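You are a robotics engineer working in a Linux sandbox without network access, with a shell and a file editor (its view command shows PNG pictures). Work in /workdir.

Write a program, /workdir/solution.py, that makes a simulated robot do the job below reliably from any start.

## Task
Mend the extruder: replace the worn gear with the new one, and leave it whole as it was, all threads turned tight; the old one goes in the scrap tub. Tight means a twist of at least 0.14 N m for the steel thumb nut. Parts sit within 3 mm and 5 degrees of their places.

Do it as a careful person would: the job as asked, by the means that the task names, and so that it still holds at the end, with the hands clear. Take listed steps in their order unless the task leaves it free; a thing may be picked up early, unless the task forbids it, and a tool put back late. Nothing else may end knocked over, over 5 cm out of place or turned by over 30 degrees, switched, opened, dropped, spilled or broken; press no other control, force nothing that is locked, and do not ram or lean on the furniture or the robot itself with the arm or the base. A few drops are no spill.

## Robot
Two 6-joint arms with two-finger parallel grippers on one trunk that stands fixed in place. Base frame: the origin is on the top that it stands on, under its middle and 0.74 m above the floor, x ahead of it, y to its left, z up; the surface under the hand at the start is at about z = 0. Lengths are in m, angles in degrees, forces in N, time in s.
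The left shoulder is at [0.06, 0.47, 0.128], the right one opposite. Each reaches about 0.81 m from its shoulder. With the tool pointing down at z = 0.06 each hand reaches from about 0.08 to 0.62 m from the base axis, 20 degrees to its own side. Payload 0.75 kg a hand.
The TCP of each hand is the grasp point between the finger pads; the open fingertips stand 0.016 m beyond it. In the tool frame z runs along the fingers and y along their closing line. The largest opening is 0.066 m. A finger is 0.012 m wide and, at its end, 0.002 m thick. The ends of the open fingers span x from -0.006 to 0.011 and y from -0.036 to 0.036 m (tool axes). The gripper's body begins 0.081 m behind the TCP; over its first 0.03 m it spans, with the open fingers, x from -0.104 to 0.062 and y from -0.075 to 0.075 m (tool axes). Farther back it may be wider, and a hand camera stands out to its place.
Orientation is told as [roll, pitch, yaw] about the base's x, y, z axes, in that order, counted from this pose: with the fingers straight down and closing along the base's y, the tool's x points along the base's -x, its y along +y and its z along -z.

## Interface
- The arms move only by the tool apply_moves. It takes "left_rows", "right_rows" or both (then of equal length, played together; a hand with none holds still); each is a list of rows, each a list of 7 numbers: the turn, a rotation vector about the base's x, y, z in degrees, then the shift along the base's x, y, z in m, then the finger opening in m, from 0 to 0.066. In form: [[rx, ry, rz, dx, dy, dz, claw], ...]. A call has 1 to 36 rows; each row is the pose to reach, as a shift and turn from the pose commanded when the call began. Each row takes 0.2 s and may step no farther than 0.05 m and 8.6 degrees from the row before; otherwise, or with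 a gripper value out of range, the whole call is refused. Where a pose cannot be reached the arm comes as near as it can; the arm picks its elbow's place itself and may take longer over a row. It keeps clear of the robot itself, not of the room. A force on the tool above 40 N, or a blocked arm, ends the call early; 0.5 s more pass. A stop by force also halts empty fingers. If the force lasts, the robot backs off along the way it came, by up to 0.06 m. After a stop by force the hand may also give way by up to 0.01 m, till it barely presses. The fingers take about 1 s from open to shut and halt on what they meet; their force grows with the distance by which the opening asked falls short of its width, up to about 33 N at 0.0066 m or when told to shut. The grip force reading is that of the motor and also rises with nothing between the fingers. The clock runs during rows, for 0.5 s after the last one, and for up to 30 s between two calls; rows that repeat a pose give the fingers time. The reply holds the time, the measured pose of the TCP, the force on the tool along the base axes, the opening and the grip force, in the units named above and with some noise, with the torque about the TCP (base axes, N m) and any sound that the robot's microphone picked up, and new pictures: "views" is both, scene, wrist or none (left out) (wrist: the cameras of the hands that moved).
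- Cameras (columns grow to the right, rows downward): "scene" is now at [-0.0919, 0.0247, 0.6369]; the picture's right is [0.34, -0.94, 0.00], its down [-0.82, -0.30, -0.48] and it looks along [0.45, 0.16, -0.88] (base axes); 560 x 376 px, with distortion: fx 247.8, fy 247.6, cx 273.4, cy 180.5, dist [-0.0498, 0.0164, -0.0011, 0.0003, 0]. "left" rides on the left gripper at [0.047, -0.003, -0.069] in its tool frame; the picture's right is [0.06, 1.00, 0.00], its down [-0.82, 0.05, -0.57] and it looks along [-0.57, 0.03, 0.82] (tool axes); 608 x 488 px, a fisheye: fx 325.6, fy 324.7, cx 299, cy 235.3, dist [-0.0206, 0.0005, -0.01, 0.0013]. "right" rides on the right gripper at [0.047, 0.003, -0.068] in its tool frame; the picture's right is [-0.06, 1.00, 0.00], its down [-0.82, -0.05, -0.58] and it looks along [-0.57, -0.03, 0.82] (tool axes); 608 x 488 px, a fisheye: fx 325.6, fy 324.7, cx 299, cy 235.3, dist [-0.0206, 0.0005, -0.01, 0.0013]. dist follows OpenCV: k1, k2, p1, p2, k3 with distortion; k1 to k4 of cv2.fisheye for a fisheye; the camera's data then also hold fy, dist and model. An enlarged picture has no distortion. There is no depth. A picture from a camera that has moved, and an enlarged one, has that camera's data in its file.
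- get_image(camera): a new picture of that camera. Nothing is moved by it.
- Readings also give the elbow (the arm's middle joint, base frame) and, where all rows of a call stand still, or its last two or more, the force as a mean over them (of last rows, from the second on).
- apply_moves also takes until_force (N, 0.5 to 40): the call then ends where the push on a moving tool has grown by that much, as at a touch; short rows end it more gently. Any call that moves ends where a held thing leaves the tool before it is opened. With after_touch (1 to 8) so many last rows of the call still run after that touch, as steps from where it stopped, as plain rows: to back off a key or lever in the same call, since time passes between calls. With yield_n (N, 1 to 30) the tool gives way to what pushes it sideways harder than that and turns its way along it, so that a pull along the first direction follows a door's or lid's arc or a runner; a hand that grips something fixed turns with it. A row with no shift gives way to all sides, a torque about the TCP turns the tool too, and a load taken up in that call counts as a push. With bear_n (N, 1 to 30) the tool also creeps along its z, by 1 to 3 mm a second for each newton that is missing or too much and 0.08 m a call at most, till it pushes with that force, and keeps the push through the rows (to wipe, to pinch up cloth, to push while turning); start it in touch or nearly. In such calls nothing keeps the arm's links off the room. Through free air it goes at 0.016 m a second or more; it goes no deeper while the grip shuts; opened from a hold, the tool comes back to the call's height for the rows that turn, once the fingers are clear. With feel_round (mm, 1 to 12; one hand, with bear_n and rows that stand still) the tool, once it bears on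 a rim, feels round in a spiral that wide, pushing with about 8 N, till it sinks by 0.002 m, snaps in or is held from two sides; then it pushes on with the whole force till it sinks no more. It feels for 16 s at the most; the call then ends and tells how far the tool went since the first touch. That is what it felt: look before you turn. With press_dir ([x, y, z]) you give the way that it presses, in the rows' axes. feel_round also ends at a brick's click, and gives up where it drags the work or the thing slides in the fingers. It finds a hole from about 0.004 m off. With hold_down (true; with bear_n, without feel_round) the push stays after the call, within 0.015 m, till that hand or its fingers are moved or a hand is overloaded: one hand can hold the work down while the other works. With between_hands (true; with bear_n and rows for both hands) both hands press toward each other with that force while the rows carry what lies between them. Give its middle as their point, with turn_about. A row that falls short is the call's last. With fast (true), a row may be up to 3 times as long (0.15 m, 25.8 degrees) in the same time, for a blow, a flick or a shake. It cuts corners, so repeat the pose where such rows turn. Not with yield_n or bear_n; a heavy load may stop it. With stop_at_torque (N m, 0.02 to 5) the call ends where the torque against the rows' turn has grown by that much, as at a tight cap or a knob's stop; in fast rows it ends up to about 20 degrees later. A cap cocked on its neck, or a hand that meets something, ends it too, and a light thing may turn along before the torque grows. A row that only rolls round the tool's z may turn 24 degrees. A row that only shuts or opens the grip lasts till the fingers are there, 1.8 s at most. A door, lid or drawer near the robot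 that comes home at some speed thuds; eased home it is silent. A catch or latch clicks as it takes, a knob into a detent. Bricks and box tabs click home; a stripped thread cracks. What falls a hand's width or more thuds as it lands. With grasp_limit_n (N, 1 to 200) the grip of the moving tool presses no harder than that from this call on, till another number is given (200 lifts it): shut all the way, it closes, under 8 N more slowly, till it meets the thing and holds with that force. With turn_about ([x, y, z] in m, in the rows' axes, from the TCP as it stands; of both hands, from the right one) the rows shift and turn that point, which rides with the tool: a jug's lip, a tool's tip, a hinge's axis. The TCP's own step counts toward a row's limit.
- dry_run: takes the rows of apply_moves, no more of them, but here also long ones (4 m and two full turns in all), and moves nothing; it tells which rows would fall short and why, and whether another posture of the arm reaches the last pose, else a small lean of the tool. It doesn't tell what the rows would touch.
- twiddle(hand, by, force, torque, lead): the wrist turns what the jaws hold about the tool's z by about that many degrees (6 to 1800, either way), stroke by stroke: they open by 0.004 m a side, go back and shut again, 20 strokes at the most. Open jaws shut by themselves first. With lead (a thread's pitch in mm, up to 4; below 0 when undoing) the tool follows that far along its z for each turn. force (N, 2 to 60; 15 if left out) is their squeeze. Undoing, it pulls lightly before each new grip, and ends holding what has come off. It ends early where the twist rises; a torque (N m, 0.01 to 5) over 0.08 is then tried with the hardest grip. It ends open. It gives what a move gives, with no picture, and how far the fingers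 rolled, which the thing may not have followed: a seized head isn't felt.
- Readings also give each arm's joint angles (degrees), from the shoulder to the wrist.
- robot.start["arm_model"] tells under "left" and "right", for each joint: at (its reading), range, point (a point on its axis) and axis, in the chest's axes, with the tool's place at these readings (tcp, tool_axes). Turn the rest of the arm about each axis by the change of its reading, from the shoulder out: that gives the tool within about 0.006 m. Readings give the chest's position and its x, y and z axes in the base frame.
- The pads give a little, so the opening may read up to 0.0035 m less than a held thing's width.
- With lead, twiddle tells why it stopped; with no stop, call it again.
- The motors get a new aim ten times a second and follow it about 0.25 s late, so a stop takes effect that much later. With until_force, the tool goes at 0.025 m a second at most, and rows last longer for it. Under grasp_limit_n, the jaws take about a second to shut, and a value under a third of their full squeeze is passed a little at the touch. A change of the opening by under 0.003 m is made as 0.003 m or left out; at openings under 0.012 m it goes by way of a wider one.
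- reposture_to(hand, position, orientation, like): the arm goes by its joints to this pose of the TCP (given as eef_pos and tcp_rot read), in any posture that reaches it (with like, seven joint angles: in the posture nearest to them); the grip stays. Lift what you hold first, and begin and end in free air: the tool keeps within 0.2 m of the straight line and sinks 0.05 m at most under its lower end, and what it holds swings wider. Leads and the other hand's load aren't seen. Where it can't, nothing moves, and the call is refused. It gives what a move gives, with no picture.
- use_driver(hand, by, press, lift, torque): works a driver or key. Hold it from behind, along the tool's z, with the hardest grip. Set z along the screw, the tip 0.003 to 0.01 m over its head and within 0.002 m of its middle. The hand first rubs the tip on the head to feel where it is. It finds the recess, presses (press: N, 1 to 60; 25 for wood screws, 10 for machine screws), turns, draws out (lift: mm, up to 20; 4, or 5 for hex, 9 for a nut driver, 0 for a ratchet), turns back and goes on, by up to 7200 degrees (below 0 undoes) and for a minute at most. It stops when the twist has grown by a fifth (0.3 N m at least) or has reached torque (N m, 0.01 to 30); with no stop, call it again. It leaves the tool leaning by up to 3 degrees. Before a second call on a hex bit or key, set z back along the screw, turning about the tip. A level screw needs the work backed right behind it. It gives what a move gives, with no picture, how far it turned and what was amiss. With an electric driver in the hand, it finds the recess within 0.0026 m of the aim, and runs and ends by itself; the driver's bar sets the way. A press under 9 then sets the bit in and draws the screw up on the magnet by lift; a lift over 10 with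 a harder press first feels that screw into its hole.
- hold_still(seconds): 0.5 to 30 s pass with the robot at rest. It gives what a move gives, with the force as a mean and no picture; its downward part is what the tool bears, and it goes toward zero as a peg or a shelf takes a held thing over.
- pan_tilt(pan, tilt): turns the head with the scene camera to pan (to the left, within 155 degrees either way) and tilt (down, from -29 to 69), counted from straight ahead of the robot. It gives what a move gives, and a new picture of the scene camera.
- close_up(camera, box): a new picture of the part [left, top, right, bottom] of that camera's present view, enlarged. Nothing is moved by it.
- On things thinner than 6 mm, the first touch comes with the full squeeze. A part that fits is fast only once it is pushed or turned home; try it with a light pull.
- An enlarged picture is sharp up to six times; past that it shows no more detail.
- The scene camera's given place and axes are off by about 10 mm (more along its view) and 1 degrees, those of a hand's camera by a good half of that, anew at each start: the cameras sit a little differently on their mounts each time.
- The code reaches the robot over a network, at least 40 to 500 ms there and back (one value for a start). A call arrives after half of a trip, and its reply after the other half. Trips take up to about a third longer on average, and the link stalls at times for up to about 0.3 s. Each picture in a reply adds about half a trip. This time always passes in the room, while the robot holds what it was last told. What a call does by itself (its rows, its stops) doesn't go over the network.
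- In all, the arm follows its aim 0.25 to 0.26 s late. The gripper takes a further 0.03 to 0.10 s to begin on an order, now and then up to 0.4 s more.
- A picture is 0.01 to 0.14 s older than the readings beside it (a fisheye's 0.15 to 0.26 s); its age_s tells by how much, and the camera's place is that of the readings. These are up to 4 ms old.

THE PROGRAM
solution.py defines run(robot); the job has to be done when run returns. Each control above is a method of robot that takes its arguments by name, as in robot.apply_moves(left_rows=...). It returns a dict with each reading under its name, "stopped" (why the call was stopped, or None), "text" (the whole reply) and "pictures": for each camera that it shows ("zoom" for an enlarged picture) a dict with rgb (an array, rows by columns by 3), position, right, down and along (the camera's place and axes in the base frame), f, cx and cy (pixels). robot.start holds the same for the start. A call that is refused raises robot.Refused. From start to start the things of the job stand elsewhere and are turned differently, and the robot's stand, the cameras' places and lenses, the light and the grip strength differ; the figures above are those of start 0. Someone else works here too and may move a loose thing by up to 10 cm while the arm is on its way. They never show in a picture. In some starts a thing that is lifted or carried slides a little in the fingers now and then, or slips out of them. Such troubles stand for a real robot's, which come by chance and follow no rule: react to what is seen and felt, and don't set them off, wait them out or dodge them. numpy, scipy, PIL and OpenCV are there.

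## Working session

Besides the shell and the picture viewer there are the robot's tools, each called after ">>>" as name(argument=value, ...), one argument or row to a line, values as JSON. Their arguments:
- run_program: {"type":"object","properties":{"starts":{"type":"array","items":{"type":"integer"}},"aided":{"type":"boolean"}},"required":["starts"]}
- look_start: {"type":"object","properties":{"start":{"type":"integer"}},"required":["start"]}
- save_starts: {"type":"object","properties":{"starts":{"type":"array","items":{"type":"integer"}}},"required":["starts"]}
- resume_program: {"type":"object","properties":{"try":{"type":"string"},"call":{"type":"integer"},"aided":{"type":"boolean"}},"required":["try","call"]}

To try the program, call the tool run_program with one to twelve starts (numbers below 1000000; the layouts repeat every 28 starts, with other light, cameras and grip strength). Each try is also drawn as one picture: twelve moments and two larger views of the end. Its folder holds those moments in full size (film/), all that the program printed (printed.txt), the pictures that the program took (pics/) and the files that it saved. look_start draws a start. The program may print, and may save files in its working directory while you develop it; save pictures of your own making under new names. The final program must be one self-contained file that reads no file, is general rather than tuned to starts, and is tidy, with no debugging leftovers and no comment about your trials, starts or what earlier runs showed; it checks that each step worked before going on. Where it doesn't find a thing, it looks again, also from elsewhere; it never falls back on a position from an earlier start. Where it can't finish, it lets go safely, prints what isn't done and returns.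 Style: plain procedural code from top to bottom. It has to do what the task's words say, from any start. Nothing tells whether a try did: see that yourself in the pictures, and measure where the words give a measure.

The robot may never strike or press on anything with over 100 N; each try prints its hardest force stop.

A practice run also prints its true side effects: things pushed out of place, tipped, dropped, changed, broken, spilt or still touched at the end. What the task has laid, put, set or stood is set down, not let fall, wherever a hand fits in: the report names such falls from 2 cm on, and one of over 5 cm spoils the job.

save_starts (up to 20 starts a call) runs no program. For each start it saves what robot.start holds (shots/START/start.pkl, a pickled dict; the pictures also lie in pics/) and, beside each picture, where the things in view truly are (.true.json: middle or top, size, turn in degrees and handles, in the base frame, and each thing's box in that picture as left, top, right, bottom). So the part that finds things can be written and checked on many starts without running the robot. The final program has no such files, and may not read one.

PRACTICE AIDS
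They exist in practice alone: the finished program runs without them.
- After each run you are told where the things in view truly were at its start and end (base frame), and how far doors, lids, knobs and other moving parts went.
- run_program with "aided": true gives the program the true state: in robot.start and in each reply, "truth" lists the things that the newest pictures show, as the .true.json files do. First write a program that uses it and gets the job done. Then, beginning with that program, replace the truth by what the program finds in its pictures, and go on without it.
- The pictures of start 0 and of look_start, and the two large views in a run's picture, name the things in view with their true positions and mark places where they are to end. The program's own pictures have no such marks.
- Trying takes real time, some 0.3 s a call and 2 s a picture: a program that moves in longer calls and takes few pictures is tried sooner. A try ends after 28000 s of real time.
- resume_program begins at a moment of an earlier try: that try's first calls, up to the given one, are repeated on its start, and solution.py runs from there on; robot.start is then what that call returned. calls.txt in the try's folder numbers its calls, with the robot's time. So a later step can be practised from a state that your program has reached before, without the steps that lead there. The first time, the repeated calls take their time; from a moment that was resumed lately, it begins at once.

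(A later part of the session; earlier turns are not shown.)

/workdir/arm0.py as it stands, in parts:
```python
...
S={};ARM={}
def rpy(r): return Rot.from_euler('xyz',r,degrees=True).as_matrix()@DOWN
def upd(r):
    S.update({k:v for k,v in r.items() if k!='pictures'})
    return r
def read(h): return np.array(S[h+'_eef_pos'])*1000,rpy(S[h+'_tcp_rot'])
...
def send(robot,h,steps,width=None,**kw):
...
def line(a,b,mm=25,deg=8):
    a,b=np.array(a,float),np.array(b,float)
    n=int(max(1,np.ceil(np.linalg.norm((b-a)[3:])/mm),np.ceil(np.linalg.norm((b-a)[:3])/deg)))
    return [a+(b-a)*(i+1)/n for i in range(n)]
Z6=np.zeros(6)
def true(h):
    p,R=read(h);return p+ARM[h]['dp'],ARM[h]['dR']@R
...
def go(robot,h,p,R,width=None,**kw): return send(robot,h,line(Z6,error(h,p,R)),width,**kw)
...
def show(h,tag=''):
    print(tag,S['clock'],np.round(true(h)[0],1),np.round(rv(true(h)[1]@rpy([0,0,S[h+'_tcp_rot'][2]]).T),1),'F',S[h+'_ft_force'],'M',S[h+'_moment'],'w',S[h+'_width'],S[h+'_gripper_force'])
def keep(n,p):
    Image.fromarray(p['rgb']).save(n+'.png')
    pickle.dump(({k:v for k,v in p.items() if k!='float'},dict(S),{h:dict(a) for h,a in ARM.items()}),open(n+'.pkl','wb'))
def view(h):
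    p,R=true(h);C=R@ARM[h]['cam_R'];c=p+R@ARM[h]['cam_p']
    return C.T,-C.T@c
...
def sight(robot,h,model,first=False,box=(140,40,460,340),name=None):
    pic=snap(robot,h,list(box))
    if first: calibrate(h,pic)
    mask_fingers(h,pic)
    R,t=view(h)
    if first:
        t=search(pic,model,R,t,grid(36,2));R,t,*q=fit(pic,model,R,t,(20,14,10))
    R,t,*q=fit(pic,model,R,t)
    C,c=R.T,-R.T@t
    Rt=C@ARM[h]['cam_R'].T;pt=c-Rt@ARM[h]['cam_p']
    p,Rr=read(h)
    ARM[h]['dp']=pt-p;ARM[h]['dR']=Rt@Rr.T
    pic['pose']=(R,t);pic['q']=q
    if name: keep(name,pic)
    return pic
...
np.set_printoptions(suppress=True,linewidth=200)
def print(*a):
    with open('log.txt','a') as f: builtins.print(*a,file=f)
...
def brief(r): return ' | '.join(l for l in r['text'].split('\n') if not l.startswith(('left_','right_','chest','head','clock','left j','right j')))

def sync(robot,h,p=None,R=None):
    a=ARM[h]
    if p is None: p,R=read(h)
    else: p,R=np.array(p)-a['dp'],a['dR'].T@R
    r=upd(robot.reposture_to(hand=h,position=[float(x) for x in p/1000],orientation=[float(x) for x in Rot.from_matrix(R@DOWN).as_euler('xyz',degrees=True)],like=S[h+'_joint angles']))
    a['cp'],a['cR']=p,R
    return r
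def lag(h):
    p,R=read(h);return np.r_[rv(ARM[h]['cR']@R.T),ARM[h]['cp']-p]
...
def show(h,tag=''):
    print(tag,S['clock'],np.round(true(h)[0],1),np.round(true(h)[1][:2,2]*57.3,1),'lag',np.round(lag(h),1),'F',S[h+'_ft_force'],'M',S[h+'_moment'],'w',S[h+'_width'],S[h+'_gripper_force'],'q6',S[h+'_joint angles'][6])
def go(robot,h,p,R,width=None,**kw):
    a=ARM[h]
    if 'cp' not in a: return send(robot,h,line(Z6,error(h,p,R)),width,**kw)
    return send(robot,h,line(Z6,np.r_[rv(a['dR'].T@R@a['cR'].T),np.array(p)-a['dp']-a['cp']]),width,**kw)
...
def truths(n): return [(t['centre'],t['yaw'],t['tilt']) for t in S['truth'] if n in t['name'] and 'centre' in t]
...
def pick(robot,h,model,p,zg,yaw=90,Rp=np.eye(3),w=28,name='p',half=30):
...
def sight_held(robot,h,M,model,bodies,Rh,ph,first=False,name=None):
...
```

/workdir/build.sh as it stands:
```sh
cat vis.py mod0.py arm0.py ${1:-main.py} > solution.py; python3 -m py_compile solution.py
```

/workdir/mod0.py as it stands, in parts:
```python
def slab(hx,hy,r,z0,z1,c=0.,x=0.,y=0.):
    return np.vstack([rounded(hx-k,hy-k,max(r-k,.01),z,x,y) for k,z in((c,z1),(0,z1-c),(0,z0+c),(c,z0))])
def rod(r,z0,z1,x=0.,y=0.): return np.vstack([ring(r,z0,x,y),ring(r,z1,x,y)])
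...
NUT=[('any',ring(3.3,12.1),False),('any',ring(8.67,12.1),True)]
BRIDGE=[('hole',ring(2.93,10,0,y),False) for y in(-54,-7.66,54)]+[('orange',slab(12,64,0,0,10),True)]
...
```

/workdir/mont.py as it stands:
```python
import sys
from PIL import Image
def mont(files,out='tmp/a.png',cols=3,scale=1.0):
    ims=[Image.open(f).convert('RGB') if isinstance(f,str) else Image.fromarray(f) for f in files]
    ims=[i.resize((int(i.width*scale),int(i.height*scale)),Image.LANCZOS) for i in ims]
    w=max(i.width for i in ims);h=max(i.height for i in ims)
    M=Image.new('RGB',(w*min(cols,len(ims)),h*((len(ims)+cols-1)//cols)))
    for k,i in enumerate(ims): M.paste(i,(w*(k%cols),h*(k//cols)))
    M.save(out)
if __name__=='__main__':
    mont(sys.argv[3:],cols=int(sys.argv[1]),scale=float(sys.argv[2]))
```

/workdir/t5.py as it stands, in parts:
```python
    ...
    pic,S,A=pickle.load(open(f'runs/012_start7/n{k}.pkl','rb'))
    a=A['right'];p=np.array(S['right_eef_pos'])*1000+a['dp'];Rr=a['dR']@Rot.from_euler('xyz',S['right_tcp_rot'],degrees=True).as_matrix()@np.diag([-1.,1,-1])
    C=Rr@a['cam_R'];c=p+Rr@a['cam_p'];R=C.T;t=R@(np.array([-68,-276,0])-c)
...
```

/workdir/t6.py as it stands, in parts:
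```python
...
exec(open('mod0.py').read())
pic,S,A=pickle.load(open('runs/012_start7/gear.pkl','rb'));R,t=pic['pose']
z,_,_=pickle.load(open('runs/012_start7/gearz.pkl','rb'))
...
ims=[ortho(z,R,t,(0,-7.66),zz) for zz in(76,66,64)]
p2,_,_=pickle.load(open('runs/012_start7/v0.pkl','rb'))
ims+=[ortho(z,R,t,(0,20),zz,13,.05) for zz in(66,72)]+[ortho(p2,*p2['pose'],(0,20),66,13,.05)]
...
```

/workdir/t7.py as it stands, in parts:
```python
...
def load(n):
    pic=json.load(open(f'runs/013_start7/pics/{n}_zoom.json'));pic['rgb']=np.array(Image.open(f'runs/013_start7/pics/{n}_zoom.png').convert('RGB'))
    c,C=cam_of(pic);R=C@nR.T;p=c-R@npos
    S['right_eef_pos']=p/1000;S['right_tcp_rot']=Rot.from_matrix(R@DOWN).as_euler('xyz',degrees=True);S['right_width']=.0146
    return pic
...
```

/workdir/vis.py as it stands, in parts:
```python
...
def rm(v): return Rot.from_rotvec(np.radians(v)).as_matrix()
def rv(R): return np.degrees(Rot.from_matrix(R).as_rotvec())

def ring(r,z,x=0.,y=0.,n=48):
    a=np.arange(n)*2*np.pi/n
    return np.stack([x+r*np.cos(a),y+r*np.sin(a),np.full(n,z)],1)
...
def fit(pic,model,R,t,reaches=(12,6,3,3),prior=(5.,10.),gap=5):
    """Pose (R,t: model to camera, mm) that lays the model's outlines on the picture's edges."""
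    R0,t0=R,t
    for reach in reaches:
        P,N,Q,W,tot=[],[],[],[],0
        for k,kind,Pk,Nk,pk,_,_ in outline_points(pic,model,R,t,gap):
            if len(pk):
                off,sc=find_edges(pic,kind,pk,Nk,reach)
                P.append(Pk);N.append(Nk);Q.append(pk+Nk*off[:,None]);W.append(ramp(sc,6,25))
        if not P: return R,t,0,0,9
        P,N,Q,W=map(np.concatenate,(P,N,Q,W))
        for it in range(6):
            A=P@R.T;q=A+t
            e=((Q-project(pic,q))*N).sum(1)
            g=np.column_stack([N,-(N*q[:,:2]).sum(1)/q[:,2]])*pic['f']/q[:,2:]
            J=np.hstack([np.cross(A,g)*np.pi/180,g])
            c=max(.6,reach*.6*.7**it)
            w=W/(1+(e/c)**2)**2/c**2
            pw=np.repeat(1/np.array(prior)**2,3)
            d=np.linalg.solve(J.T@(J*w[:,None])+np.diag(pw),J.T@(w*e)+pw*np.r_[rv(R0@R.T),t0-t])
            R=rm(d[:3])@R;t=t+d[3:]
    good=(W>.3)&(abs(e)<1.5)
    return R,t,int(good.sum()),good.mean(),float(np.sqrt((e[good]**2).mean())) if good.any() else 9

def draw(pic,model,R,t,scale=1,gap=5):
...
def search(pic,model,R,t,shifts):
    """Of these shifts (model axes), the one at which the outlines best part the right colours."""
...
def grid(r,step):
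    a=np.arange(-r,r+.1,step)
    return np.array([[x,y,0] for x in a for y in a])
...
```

View /workdir/tmp/a.png

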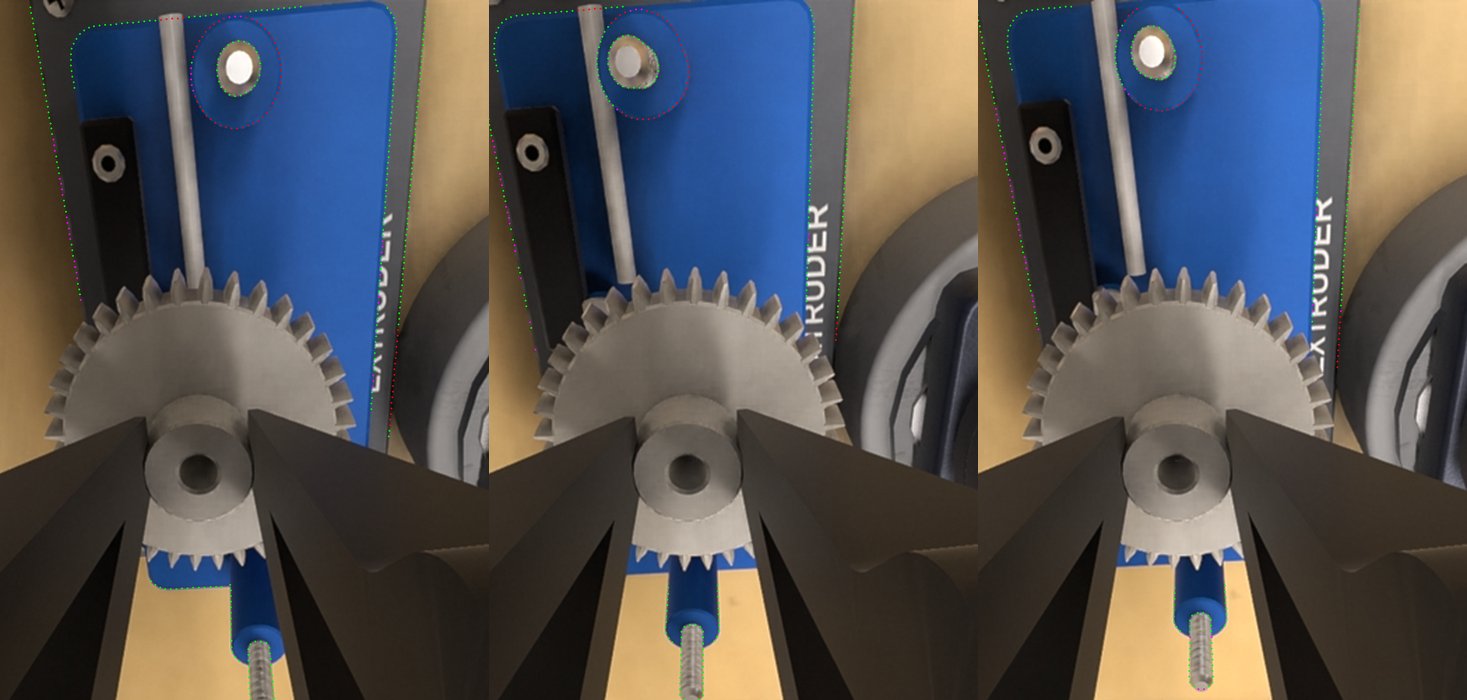

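```bash
cd /workdir
cat >> mod0.py <<'E'
def stud(s,z0=86): return np.vstack([ring(1.5,107,0,54*s),ring(2.53,105.5,0,54*s),ring(2.53,z0,0,54*s)])
def machine(nuts=(-1,1),bridge=True,gear=True,studs=True):
    m=[]
    for s in nuts:
        m+=[('any',ring(3.3,107.1,0,s*54),False),('any',ring(8.67,107.1,0,s*54),True),(None,rod(9,95,107,0,s*54),True)]
    m+=[('any',stud(s,96 if bridge else 86),True) for s in(-1,1) if s not in nuts]
    if bridge: m+=[('orange',slab(12,64,0,85,95),True)]
    if gear: m+=[(None,rod(24,58,66,0,-7.66),True),(None,rod(8,66,84,0,-7.66),True)]
    m+=[('blue',rod(6.4,48,85,0,s*54),True) for s in(-1,1)]
    m+=[(None,slab(5,40,0,48,57,0,25,-14),True)]
    m+=[('blue',slab(30.08,63.95,5.5,42.3,48.3,.8),True),('plate',slab(45.2,80.3,5.6,1.2,5.2,.8),True)]
    return m
E
cat >> arm0.py <<'E'
def glide(robot,h,point,target,tol=.3,step=3.):
    """lower the tool's point onto target, correcting sideways on the way"""
    push=np.zeros(2);last=None
    for i in range(30):
        p,R=true(h);e=np.array(target)-(p+R@point)
        u=read(h)[0][:2]-[60,470*(1 if h=='left' else -1)];u/=np.linalg.norm(u);B=np.array([u,[-u[1],u[0]]])
        f=B@e[:2];print('glide',f.round(2),round(e[2],2),lag(h).round(1))
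        if e[2]>-.7 and abs(f).max()<tol: return True
        if e[2]>1.5: return False
        c=f*[.8,.9]
        if last is not None and abs(f[1])>tol*.7 and abs(f[1]-last[1])<.4*abs(push[1]): c[1]=np.sign(f[1])*max(abs(f[1]),.7)
        if abs(f[1])<tol*.5: c[1]=0
        push,last=c,f
        send(robot,h,[np.r_[0,0,0,B.T@c,np.clip(e[2]*.6-.2,-step,0)]])
    return False
def insert(robot,h,M,model,bodies,Rh,ph,target,zseat,name,what,yaw=90,tol=.3):
    Y=rpy([0,0,yaw]);target=np.array(target,float);q=true(h)[0]
    go(robot,h,[*q[:2],175],Y);go(robot,h,[*target[:2],175],Y)
    go(robot,h,target+[0,0,25]-Y@ph,Y);send(robot,h,[Z6])
    Rh,ph=sight_held(robot,h,M,model,bodies,Rh,ph,True,name+'over')
    if what=='bridge': Y=Rh.T
    go(robot,h,target+[0,0,35]-Y@ph,Y)
    glide(robot,h,ph,target+[0,0,12],.6)
    Rh,ph=sight_held(robot,h,M,model,bodies,Rh,ph,False,name+'over')
    if what=='bridge':
        for i in range(10):
            e=rv((true(h)[1]@Rh).T)[2];print('yaw',e)
            if abs(e)<.2: break
            send(robot,h,[np.r_[0,0,np.sign(e)*max(abs(e)*.8,.3),0,0,-.5]])
    glide(robot,h,ph,target+[0,0,1.5],tol)
    Rh,ph=sight_held(robot,h,M,model,bodies,Rh,ph,False,name+'over')
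    for i in range(30):
        z0=true(h)[0][2];st=2 if i<4 else 4
        send(robot,h,line(Z6,[0,0,0,0,0,-st],2.));pt,Rt=true(h);show(h,'ins');print((pt+Rt@ph).round(2),truths(what))
        if lag(h)[5]<-3: break
    sight_held(robot,h,M,model,bodies,Rh,ph,False,name+'in')
    return Rh,ph
E
cat > main.py <<'E'
def run(robot):
    upd(robot.start);ARM.update(pickle.load(open('/workdir/runs/013_start7/arm.pkl','rb')));h='right'
    Y=rpy([0,0,90]);M=machine((),False)
    sync(robot,h,[0,-30,180],Y);print(brief(S));sight(robot,h,M)
    Rh,ph=pick(robot,h,BRIDGE,[-129,-166,0],19,w=40,name='r',half=70)
    insert(robot,h,M,BRIDGE,[slab(12,64,0,0,10)],Rh,ph,[0,0,107],85,'r','bridge')
    send(robot,h,[Z6],40);send(robot,h,line(Z6,[0,0,0,0,0,55],8));M=machine(())
    sight(robot,h,M,name='rdone');print(truths('bridge'))
    Rh,ph=pick(robot,h,NUT,[-59,-130,0],19.5,name='n')
    insert(robot,h,M,NUT,[rod(9,0,12)],Rh,ph,[0,-54,107],100,'n','nut')
    send(robot,h,[Z6],26);show(h);print(truths('nut'))
    pickle.dump(ARM,open('arm.pkl','wb'))
E
sh build.sh; tail -1 runs/013_start7/calls.txt
```

```text
353 640.4 s apply_moves
```

>>> resume_program(
  try="013_start7",
  call=353,
  aided=true,
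)

```text
start 7: the program ran to its end; ended at 771 s after 101 calls; force stops 2, the hardest at 40 N; side effects: ex bridge is still touched; picture: runs/014_start7/film.png
truly, at the start (base frame, m): new gear middle [0.027, -0.296, 0.014], turned 119.0 degrees; gear bridge middle [0.095, -0.02, 0.09], turned -90.0 degrees; steel thumb nut middle [0.095, 0.034, 0.101], turned -90.0 degrees; steel thumb nut middle [0.095, -0.074, 0.101], turned -90.0 degrees; worn gear middle [0.095, -0.028, 0.062], turned -90.0 degrees; scrap tub top [0.095, 0.25, 0.004], turned -90.0 degrees
truly, at the end (base frame, m): new gear middle [0.095, -0.027, 0.062], turned 120.0 degrees; gear bearing middle [0.095, -0.028, 0.08], turned -90.0 degrees; gear bridge middle [0.142, -0.047, 0.048], turned -148.0 degrees; steel thumb nut middle [0.036, -0.189, 0.006], turned 166.0 degrees; steel thumb nut middle [0.147, 0.072, 0.009], turned 117.0 degrees; worn gear middle [0.153, -0.149, 0.014], turned -90.0 degrees; scrap tub top [0.095, 0.25, 0.004], turned -90.0 degrees; gear holder middle [0.105, -0.21, 0.009], turned -90.0 degrees; leaflet middle [0.267, -0.027, 0.142], turned -91.0 degrees; scrap tub middle [0.095, 0.25, 0.015], turned -90.0 degrees
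```

```bash
cd /workdir && R=runs/014_start7; cut -c1-170 $R/log.txt | head -75; python3 mont.py 4 0.6 $R/rlook.png $R/rheld.png $R/rover.png $R/rin.png $R/rdone.png $R/nlook.png $R/nheld.png $R/nover.png
```

```text
part [251.    1.    0.1] [-130.18 -167.38    1.23] [-0.49 -0.09 -0.17]
pick [ 0.27  0.07 -0.1  -1.67 -0.04 -3.94]
part [252.     1.     0.09] [-130.44 -167.25    0.47] [-0.23 -0.16 -0.11]
pick [-0.02  0.07 -0.24 -0.82 -0.71  1.03]
part [254.     1.     0.09] [-130.2  -167.34    0.78] [-0.   -0.26  0.05]
pick [-0.13  0.07  0.12 -0.19 -0.39  0.81]
low 659.3 [-130.5 -167.7   18.7] [0.2 0.1] lag [ 0.2  0.2 -0.3 -1.   1.   0.7] F [-0.2, 0.7, 4.7] M [-0.19, -0.16, 0.05] w 0.0396 0.1 q6 17.0
grip 661.0 [-130.6 -168.    18.1] [0.1 0. ] lag [ 0.3  0.1  0.  -0.9  1.3  1.3] F [-0.5, 1.2, 6.8] M [-0.34, 0.06, 0.0] w 0.023 32.9 q6 17.2
expect [-0.76 -0.46 18.07]
held [373.     0.93   0.08] [ 0.55 -0.19 18.93] [ 0.18 -0.43  0.35]
held [375.     0.94   0.14] [ 0.57 -0.18 18.85] [-0.07  0.03 -0.01]
sight [142.     0.81   0.26] foot [  1.18  -0.94 132.03] tilt [-1.82 -0.82]
glide [3.27 0.05] -15.34 [ 0.9  0.2  0.1 -0.1  2.8  7.5]
glide [ 2.08 -0.13] -12.65 [1.2 0.2 0.1 0.2 4.1 7.2]
glide [-0.08  0.11] -9.94 [ 1.1  0.2  0.1 -0.   3.6  6.9]
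glide [-2.45  0.07] -9.93 [ 0.6  0.3  0.1 -0.1  1.4  3.9]
glide [-1.2  -0.07] -5.54 [ 0.7  0.2  0.1 -0.1  0.6  5.3]
glide [0.06 0.02] -1.54 [ 0.9  0.2  0.1 -0.2  0.9  6.3]
glide [0.03 0.02] -1.04 [ 0.8  0.2  0.1 -0.2  0.9  5.7]
glide [-0.07  0.01] 0.06 [ 0.8  0.2  0.1 -0.2  0.8  6. ]
held [376.     0.94   0.19] [ 0.62 -0.18 18.8 ] [ 0.   -0.01  0.  ]
sight [159.     0.87   0.41] foot [  0.08  -0.68 119.57] tilt [-1.4  -0.25]
yaw 0.1265825345378405
glide [0.67 0.13] -11.07 [ 0.8  0.2  0.1 -0.2  0.8  6. ]
glide [-0.14  0.27] -10.26 [ 0.5  0.2  0.1 -0.3  0.7  3.8]
glide [0.31 0.1 ] -6.76 [ 0.6  0.2  0.1 -0.4  1.   4.3]
glide [-0.07  0.31] -5.66 [ 0.4  0.3  0.1 -0.5  0.9  2.4]
glide [-0.17  0.3 ] -2.66 [ 0.4  0.3  0.1 -0.8  0.8  2.4]
glide [0.44 0.21] -0.56 [ 0.4  0.2  0.1 -1.4  1.3  2.7]
glide [0.24 0.13] -0.36 [ 0.4  0.3  0.2 -2.   1.5  2.3]
held [376.     0.94   0.2 ] [ 0.5  -0.17 18.7 ] [ 0.03 -0.87 -0.02]
sight [157.     0.86   0.36] foot [ -0.06   0.37 108.95] tilt [-1.46 -1.56]
ins 690.0 [ -0.3   1.  127.5] [-0.  -0.3] lag [ 0.3  0.3  0.2 -1.9  1.5  0.4] F [1.3, 2.5, 12.0] M [-0.46, 0.01, -0.02] w 0.023 33.4 q6 -6.2
[ -0.16   0.4  108.84] [([0.096, -0.018, 0.112], -90.0, 0)]
ins 691.1 [ -0.3   2.1 127.6] [-0.  -0.1] lag [ 0.1  0.3  0.2 -1.9  0.4 -1.7] F [0.8, 3.7, 14.6] M [-0.45, -0.05, 0.04] w 0.023 32.9 q6 -6.2
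[ -0.16   1.56 108.94] [([0.096, -0.017, 0.112], -90.0, 0)]
ins 692.2 [ -0.3   2.5 127.6] [-0.   0.2] lag [-0.2  0.2  0.2 -1.9  0.  -3.7] F [-0.2, 4.7, 16.4] M [-0.45, -0.03, 0.03] w 0.023 33.0 q6 -6.2
[ -0.16   2.06 108.94] [([0.096, -0.016, 0.112], -90.0, 0)]
held [383.     0.96   0.21] [ 0.55 -0.19 18.73] [0.05 0.55 0.  ]
sight [155.     0.86   0.39] foot [ -0.07   1.84 108.75] tilt [-1.56 -1.52]
[([0.096, -0.016, 0.112], -90.0, 0)]
part [107.     0.96   0.29] [ -59.54 -129.39    1.42] [-0.26  0.15  0.05]
pick [ 0.28 -0.07  0.08 -1.02  1.09 -3.87]
part [113.     0.97   0.34] [ -59.44 -129.84    0.87] [-0.28  0.33  0.07]
pick [-0.02  0.12 -0.33 -0.81 -0.45  1.51]
low 711.4 [ -59.1 -129.5   18.8] [0.3 0.1] lag [ 0.2  0.1 -0.2 -0.9  0.6  1.1] F [-0.1, 1.7, 4.3] M [-0.24, -0.09, 0.06] w 0.0281 0.1 q6 2.8
grip 712.9 [ -59.5 -130.1   18.2] [0.4 0.1] lag [ 0.2  0.2 -0.  -0.5  1.2  1.7] F [-0.3, 3.6, 5.5] M [-0.29, 0.09, -0.05] w 0.0166 32.8 q6 3.1
expect [-0.27 -0.07 18.16]
held [166.     0.98   0.44] [ 1.81 -0.04 17.85] [ 0.46  0.84 -0.42]
held [88.    1.    0.23] [ 1.77 -0.09 17.85] [ 0.2  -0.34  0.37]
sight [190.     0.58   0.46] foot [ -0.22 -55.3  131.48] tilt [-1.1   0.08]
glide [3.32 0.02] -16.71 [ 0.9 -0.1 -0.   0.3  3.1  6.4]
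glide [ 2.18 -0.07] -14.72 [ 1.1 -0.1 -0.   0.5  4.5  5.4]
glide [0.06 0.16] -12.22 [ 1.1 -0.1 -0.   0.2  4.2  4.9]
glide [-2.4   0.06] -10.7 [ 0.6 -0.1 -0.   0.1  1.9  3.4]
glide [-1.67  0.12] -7.7 [ 0.7 -0.1 -0.  -0.   0.7  3.4]
glide [-0.66  0.1 ] -3.8 [ 0.7 -0.1 -0.  -0.   0.4  4.3]
glide [ 0.15 -0.03] -1.0 [ 0.7 -0.1 -0.   0.1  0.6  4.6]
glide [-0.08 -0.05] -0.8 [ 0.6 -0.1 -0.   0.1  0.5  4. ]
glide [ 0.05 -0.04] -0.6 [ 0.7 -0.1 -0.   0.1  0.6  3.5]
held [87.    0.99  0.19] [ 1.71 -0.1  17.93] [ 0.07 -0.1   0.2 ]
sight [199.     0.59   0.51] foot [  0.38 -53.86 119.16] tilt [-0.88  0.7 ]
glide [-0.17  0.37] -10.66 [ 0.7 -0.1 -0.   0.1  0.6  3.5]
glide [0.08 0.19] -9.45 [ 0.5 -0.1 -0.  -0.   0.8  1.7]
glide [-0.34  0.19] -9.44 [ 0.1  0.  -0.  -0.2  0.6 -1.3]
glide [-1.03  0.43] -9.74 [-0.1  0.  -0.  -0.7 -0.3 -4.6]
glide [-1.42  0.43] -9.72 [-0.7  0.1 -0.  -1.1 -1.3 -7.6]
glide [-1.74  0.41] -9.61 [ -1.1   0.1  -0.   -1.9  -2.6 -10.5]
glide [-2.28  0.19] -7.5 [ -1.6   0.2   0.3  -2.5  -4.3 -11.4]
glide [-2.22  0.42] -5.49 [ -2.    0.2   0.3  -3.   -5.9 -12.4]
glide [-2.1   0.33] -5.48 [ -2.6   0.2   0.3  -3.5  -7.4 -15.4]
glide [-1.98  0.18] -5.48 [ -2.9   0.3   0.3  -4.1  -8.8 -18.4]
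glide [-1.87  0.12] -5.47 [ -3.5   0.4   0.2  -4.3 -10.  -21.4]
STOPPED stopped in row 1 (right hand): the force on the tool passed its limit at 40 N (the readings are from after the stop); the commanded pose is now the measured one s
```

View /workdir/tmp/a.png

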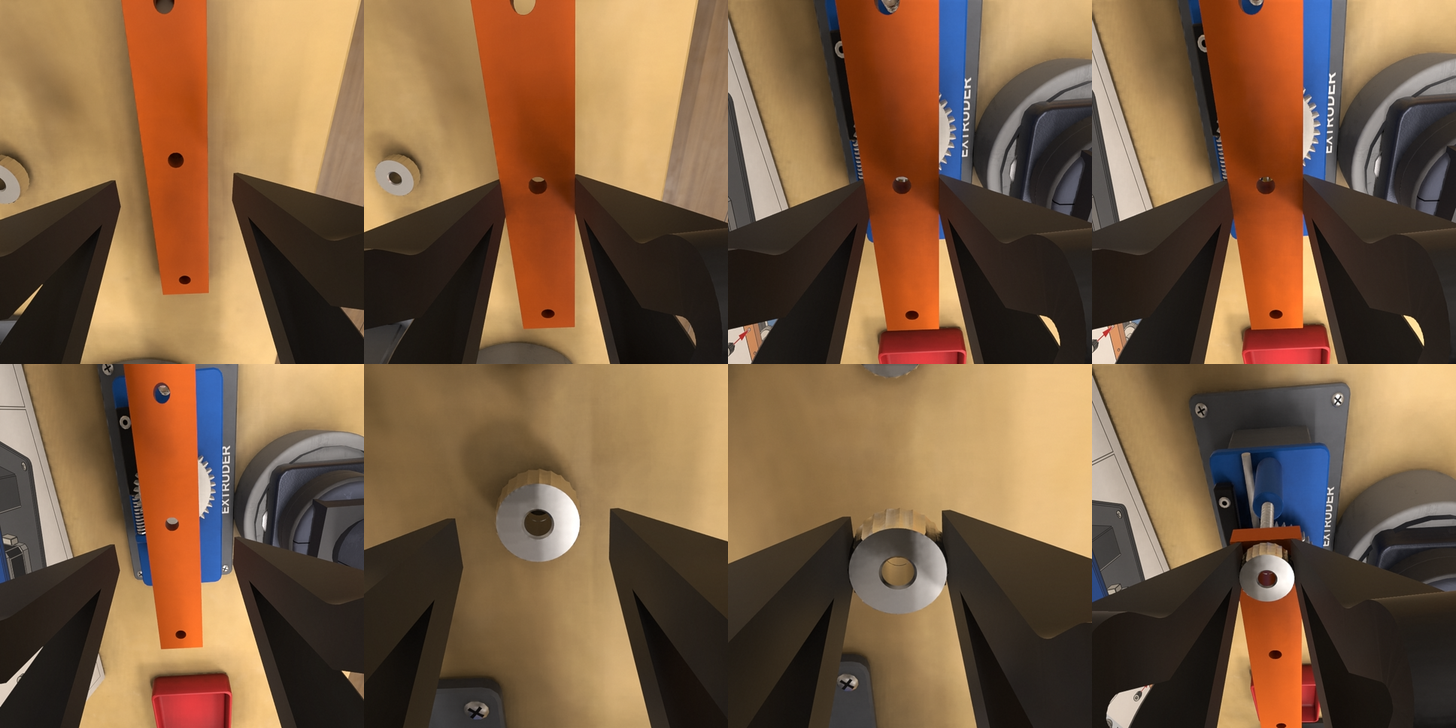

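```bash
cd /workdir && cat > t7.py <<'E'
import pickle,json
from mont import mont
exec(open('vis.py').read()+open('mod0.py').read()+open('arm0.py').read().replace("def print(*a):","def print_(*a):"))
h='right';ims=[]
for f,M in (('012_start7/gear',machine((),False)),('012_start7/v0',machine((),False,False)),('012_start7/v1',machine((),False,False)),('013_start7/gover',machine((),False,False)),('013_start7/gdone',machine((),False)),('013_start7/bover',machine((),False)),('013_start7/bdone',machine((),False)),('014_start7/rover',machine((),False))):
    pic,S_,A=pickle.load(open(f'runs/{f}.pkl','rb'));S.update(S_);ARM.update(A);a=ARM[h]
    R,t=pic['pose'];R,t,*q=fit(pic,M,R,t,(12,8,6,3,3))
    C,c=R.T,-R.T@t;Rt=C@a['cam_R'].T;pt=c-Rt@a['cam_p'];p,Rr=read(h)
    print(f,p.round(1),np.round(q,2),(pt-p).round(2),rv(Rt@Rr.T).round(2))
im=draw(pic,M,R,t,2,4);im2=draw({k:v for k,v in pic.items() if k!='hidden'},BRIDGE,*pic['part'],2,4)
mont([im[:1150,250:1000],im2[:1150,250:1000]],cols=2,scale=1)
E
python3 t7.py
```

```text
012_start7/gear [ 92.3 -26.9 113.4] [302.     0.81   0.24] [-92.58  18.06   0.27] [-0.65 -0.38 -1.62]
012_start7/v0 [ 93.3 -26.9 123. ] [382.     0.82   0.25] [-92.63  17.84   0.42] [-0.7  -0.51 -1.61]
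012_start7/v1 [ 92.8 -79.3 120.3] [352.     0.84   0.32] [-92.51  18.38   0.58] [-0.87 -0.5  -1.52]
013_start7/gover [ 92.1 -21.8 126.9] [252.     0.82   0.28] [-92.67  17.74   0.53] [-0.63 -0.52 -1.69]
013_start7/gdone [ 91.4 -23.  150.5] [259.     0.75   0.29] [-92.66  17.96   0.93] [-0.71 -0.59 -1.7 ]
013_start7/bover [ 93.  -24.3 114.4] [268.     0.77   0.27] [-92.74  17.89   0.31] [-0.65 -0.54 -1.62]
013_start7/bdone [ 92.  -27.2 112.4] [297.     0.82   0.25] [-92.72  18.03   0.44] [-0.64 -0.53 -1.68]
014_start7/rover [ 93.  -16.2 127.4] [157.     0.86   0.36] [-93.23  17.17   0.21] [-0.5  -0.64 -1.74]
```

View /workdir/tmp/a.png

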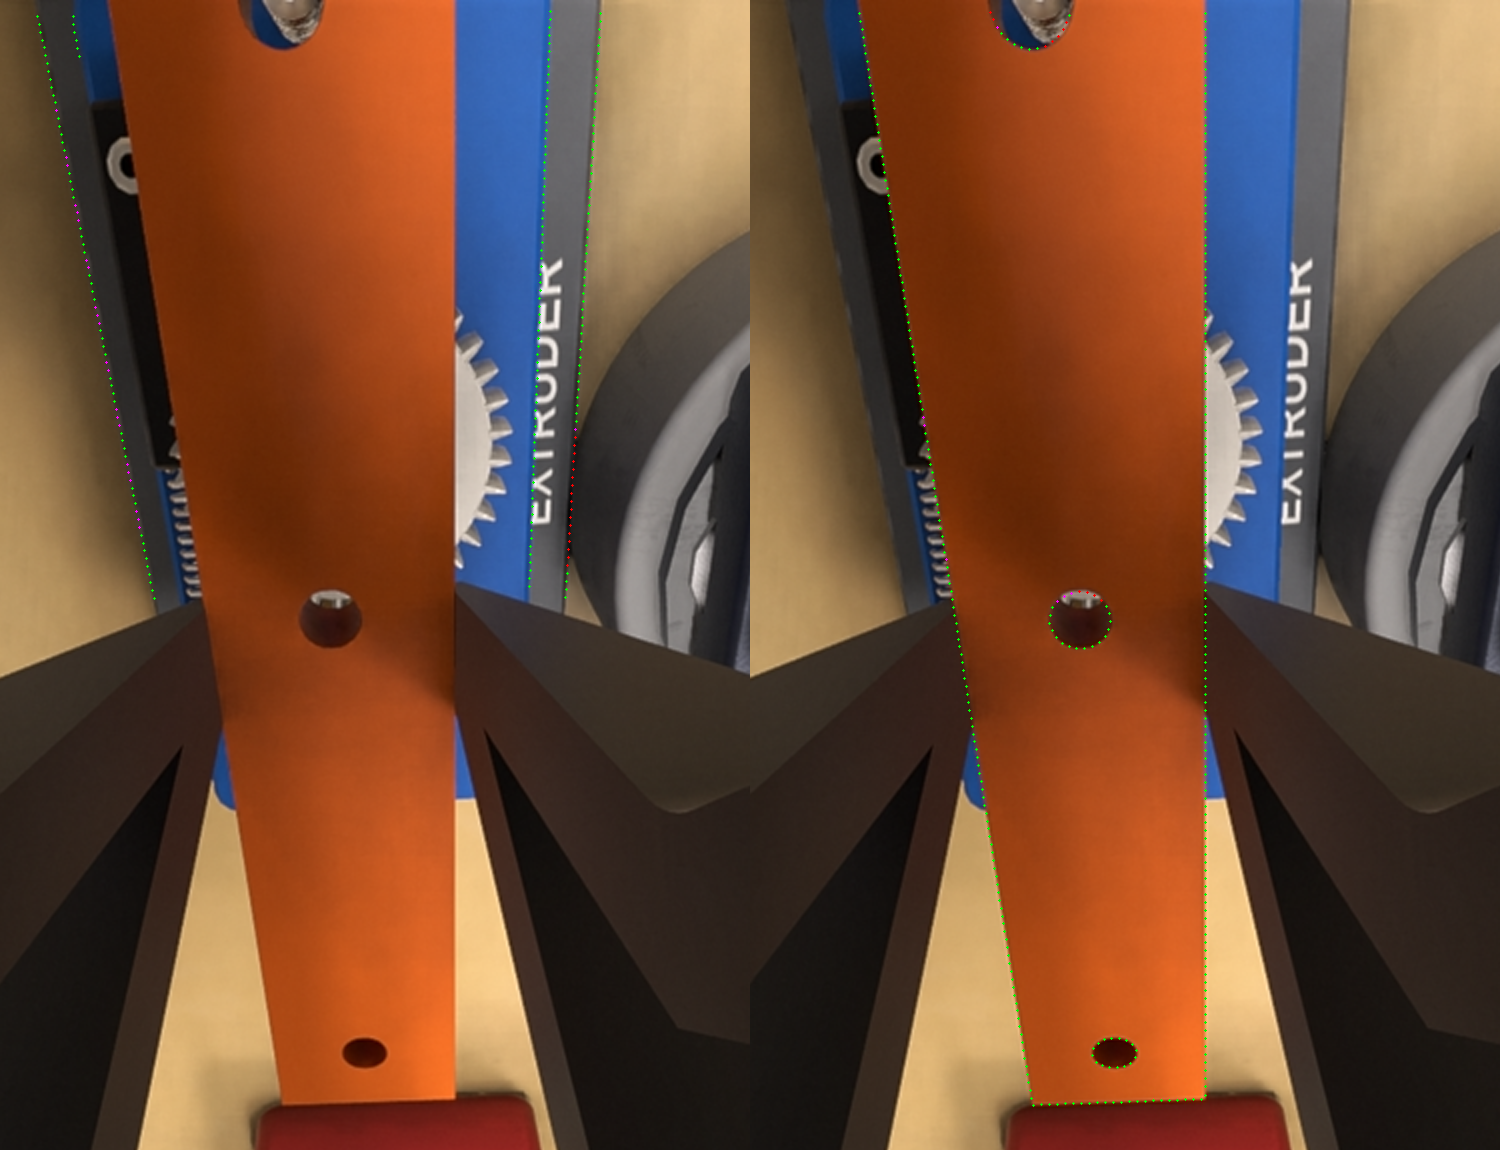

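```bash
cd /workdir && cat > t8.py <<'E'
import pickle
exec(open('vis.py').read()+open('mod0.py').read()+open('arm0.py').read().replace("def print(*a):","def print_(*a):"))
h='right'
for f in ('012_start7/gear','013_start7/gover','014_start7/rlook','014_start7/rheld','014_start7/rover','014_start7/rin'):
    pic,S_,A=pickle.load(open(f'runs/{f}.pkl','rb'));S.update(S_);ARM.update(A);a=ARM[h]
    print(f,[np.linalg.svd(M)[1].round(4) for M in (a['cam_R'],a['dR'],pic.get('part',[np.eye(3)])[0])],S['right_tcp_rot'],rv(a['dR']).round(2))
    if 'part' in pic:
        Rh=a['cam_R']@pic['part'][0];print('   ',rv(rpy([0,0,90])@Rh).round(2),(a['cam_R']@pic['part'][1]+a['cam_p']).round(2))
E
python3 t8.py
```

```text
012_start7/gear [array([1.    , 0.9999, 0.9999]), array([1.0003, 0.9976, 0.9972]), array([1., 1., 1.])] [0.5, -0.5, 91.4] [-0.59 -0.5  -1.66]
013_start7/gover [array([1.    , 0.9999, 0.9999]), array([1.0006, 0.9963, 0.9958]), array([1.0021, 0.9851, 0.9825])] [0.7, 0.9, 92.0] [-0.71 -0.62 -1.69]
    [-1.36 -0.34 -3.04] [ 3.79 -0.16 34.62]
014_start7/rlook [array([1.    , 0.9999, 0.9999]), array([1.001 , 0.9953, 0.9946]), array([1.0049, 0.9763, 0.9729])] [0.5, -1.1, 91.7] [-0.97 -0.58 -1.77]
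    [-0.13 -0.19  0.12] [ 1.59  0.3  39.3 ]
014_start7/rheld [array([1.    , 0.9999, 0.9999]), array([1.001 , 0.9953, 0.9946]), array([1.0068, 0.9669, 0.9622])] [0.1, 0.4, 91.3] [-0.97 -0.58 -1.77]
    [ 0.5  -0.47  0.06] [ 0.55 -0.2  18.93]
014_start7/rover [array([1.    , 0.9999, 0.9999]), array([1.0011, 0.9949, 0.9942]), array([1.0069, 0.9666, 0.9619])] [0.8, 0.0, 91.5] [-0.51 -0.64 -1.74]
    [ 1.35 -0.43  0.09] [ 0.5  -0.18 18.7 ]
014_start7/rin [array([1.    , 0.9999, 0.9999]), array([1.0011, 0.9948, 0.9941]), array([1.007 , 0.9665, 0.9618])] [0.8, -0.6, 91.5] [-0.6  -0.7  -1.73]
    [ 0.79 -0.48  0.09] [ 0.55 -0.19 18.73]
```

```bash
cd /workdir
python3 - <<'E'
s=open('vis.py').read()
s=s.replace("    R0,t0=R,t\n","    R=rm(rv(R));R0,t0=R,t\n")
open('vis.py','w').write(s)
s=open('arm0.py').read()
s=s.replace("""    R,t=view(h)
    if first: t=search(pic,M,R,t,grid(12,2))""","""    if M is None:
        pt,Rt=true(h);print('foot',(pt+Rt@ph).round(2),'tilt',((Rt@Rh)[:2,2]*57.3).round(2));keep(name,pic);return Rh,ph
    R,t=view(h)
    if first: t=search(pic,M,R,t,grid(12,2))""")
s=s.replace("        if e[2]>1.5: return False\n","        if e[2]>1.5 or lag(h)[5]<-3: return False\n")
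open('arm0.py','w').write(s)
E
cat > main.py <<'E'
def run(robot):
    upd(robot.start);ARM.update(pickle.load(open('/workdir/runs/013_start7/arm.pkl','rb')));h='right'
    for k in('cam_R','dR'): ARM[h][k]=rm(rv(ARM[h][k]))
    Y=rpy([0,0,90]);M=machine((),False)
    sync(robot,h,[0,-30,180],Y);go(robot,h,[0,0,130],Y);send(robot,h,[Z6]);sight(robot,h,M);cal=ARM[h]['dp'].copy(),ARM[h]['dR'].copy();print(cal[0],rv(cal[1]))
    go(robot,h,[0,0,160],Y)
    Rh,ph=pick(robot,h,BRIDGE,[-129,-166,0],19,w=40,name='r',half=70);print(ARM[h]['dp'])
    ARM[h]['dp'],ARM[h]['dR']=cal
    insert(robot,h,None,BRIDGE,[slab(12,64,0,0,10)],Rh,ph,[0,0,107],85,'r','bridge')
    if true(h)[0][2]>110: return
    send(robot,h,[Z6],40);send(robot,h,line(Z6,[0,0,0,0,0,55],8));M=machine(())
    sight(robot,h,M,name='rdone');print(truths('bridge'))
    Rh,ph=pick(robot,h,NUT,[-59,-130,0],19.5,name='n')
    insert(robot,h,M,NUT,[rod(9,0,12)],Rh,ph,[0,-54,107],100,'n','nut')
    send(robot,h,[Z6],26);show(h);print(truths('nut'))
    pickle.dump(ARM,open('arm.pkl','wb'))
E
sh build.sh
```

```text
(no output)
```

>>> resume_program(
  try="013_start7",
  call=353,
  aided=true,
)

```text
start 7: the program ran to its end; ended at 760 s after 91 calls; force stops 0; side effects: none; picture: runs/015_start7/film.png
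truly, at the start (base frame, m): new gear middle [0.027, -0.296, 0.014], turned 119.0 degrees; gear bridge middle [0.095, -0.02, 0.09], turned -90.0 degrees; steel thumb nut middle [0.095, 0.034, 0.101], turned -90.0 degrees; steel thumb nut middle [0.095, -0.074, 0.101], turned -90.0 degrees; worn gear middle [0.095, -0.028, 0.062], turned -90.0 degrees; scrap tub top [0.095, 0.25, 0.004], turned -90.0 degrees
truly, at the end (base frame, m): new gear middle [0.095, -0.027, 0.062], turned 120.0 degrees; gear bridge middle [0.095, -0.02, 0.09], turned -90.0 degrees; steel thumb nut middle [0.036, -0.189, 0.006], turned 166.0 degrees; steel thumb nut middle [0.095, -0.074, 0.106], turned 172.0 degrees; worn gear middle [0.153, -0.149, 0.014], turned -90.0 degrees; scrap tub top [0.095, 0.25, 0.004], turned -90.0 degrees; leaflet middle [0.267, -0.027, 0.142], turned -91.0 degrees; gear holder middle [0.105, -0.21, 0.009], turned -90.0 degrees; scrap tub middle [0.095, 0.25, 0.015], turned -90.0 degrees
```

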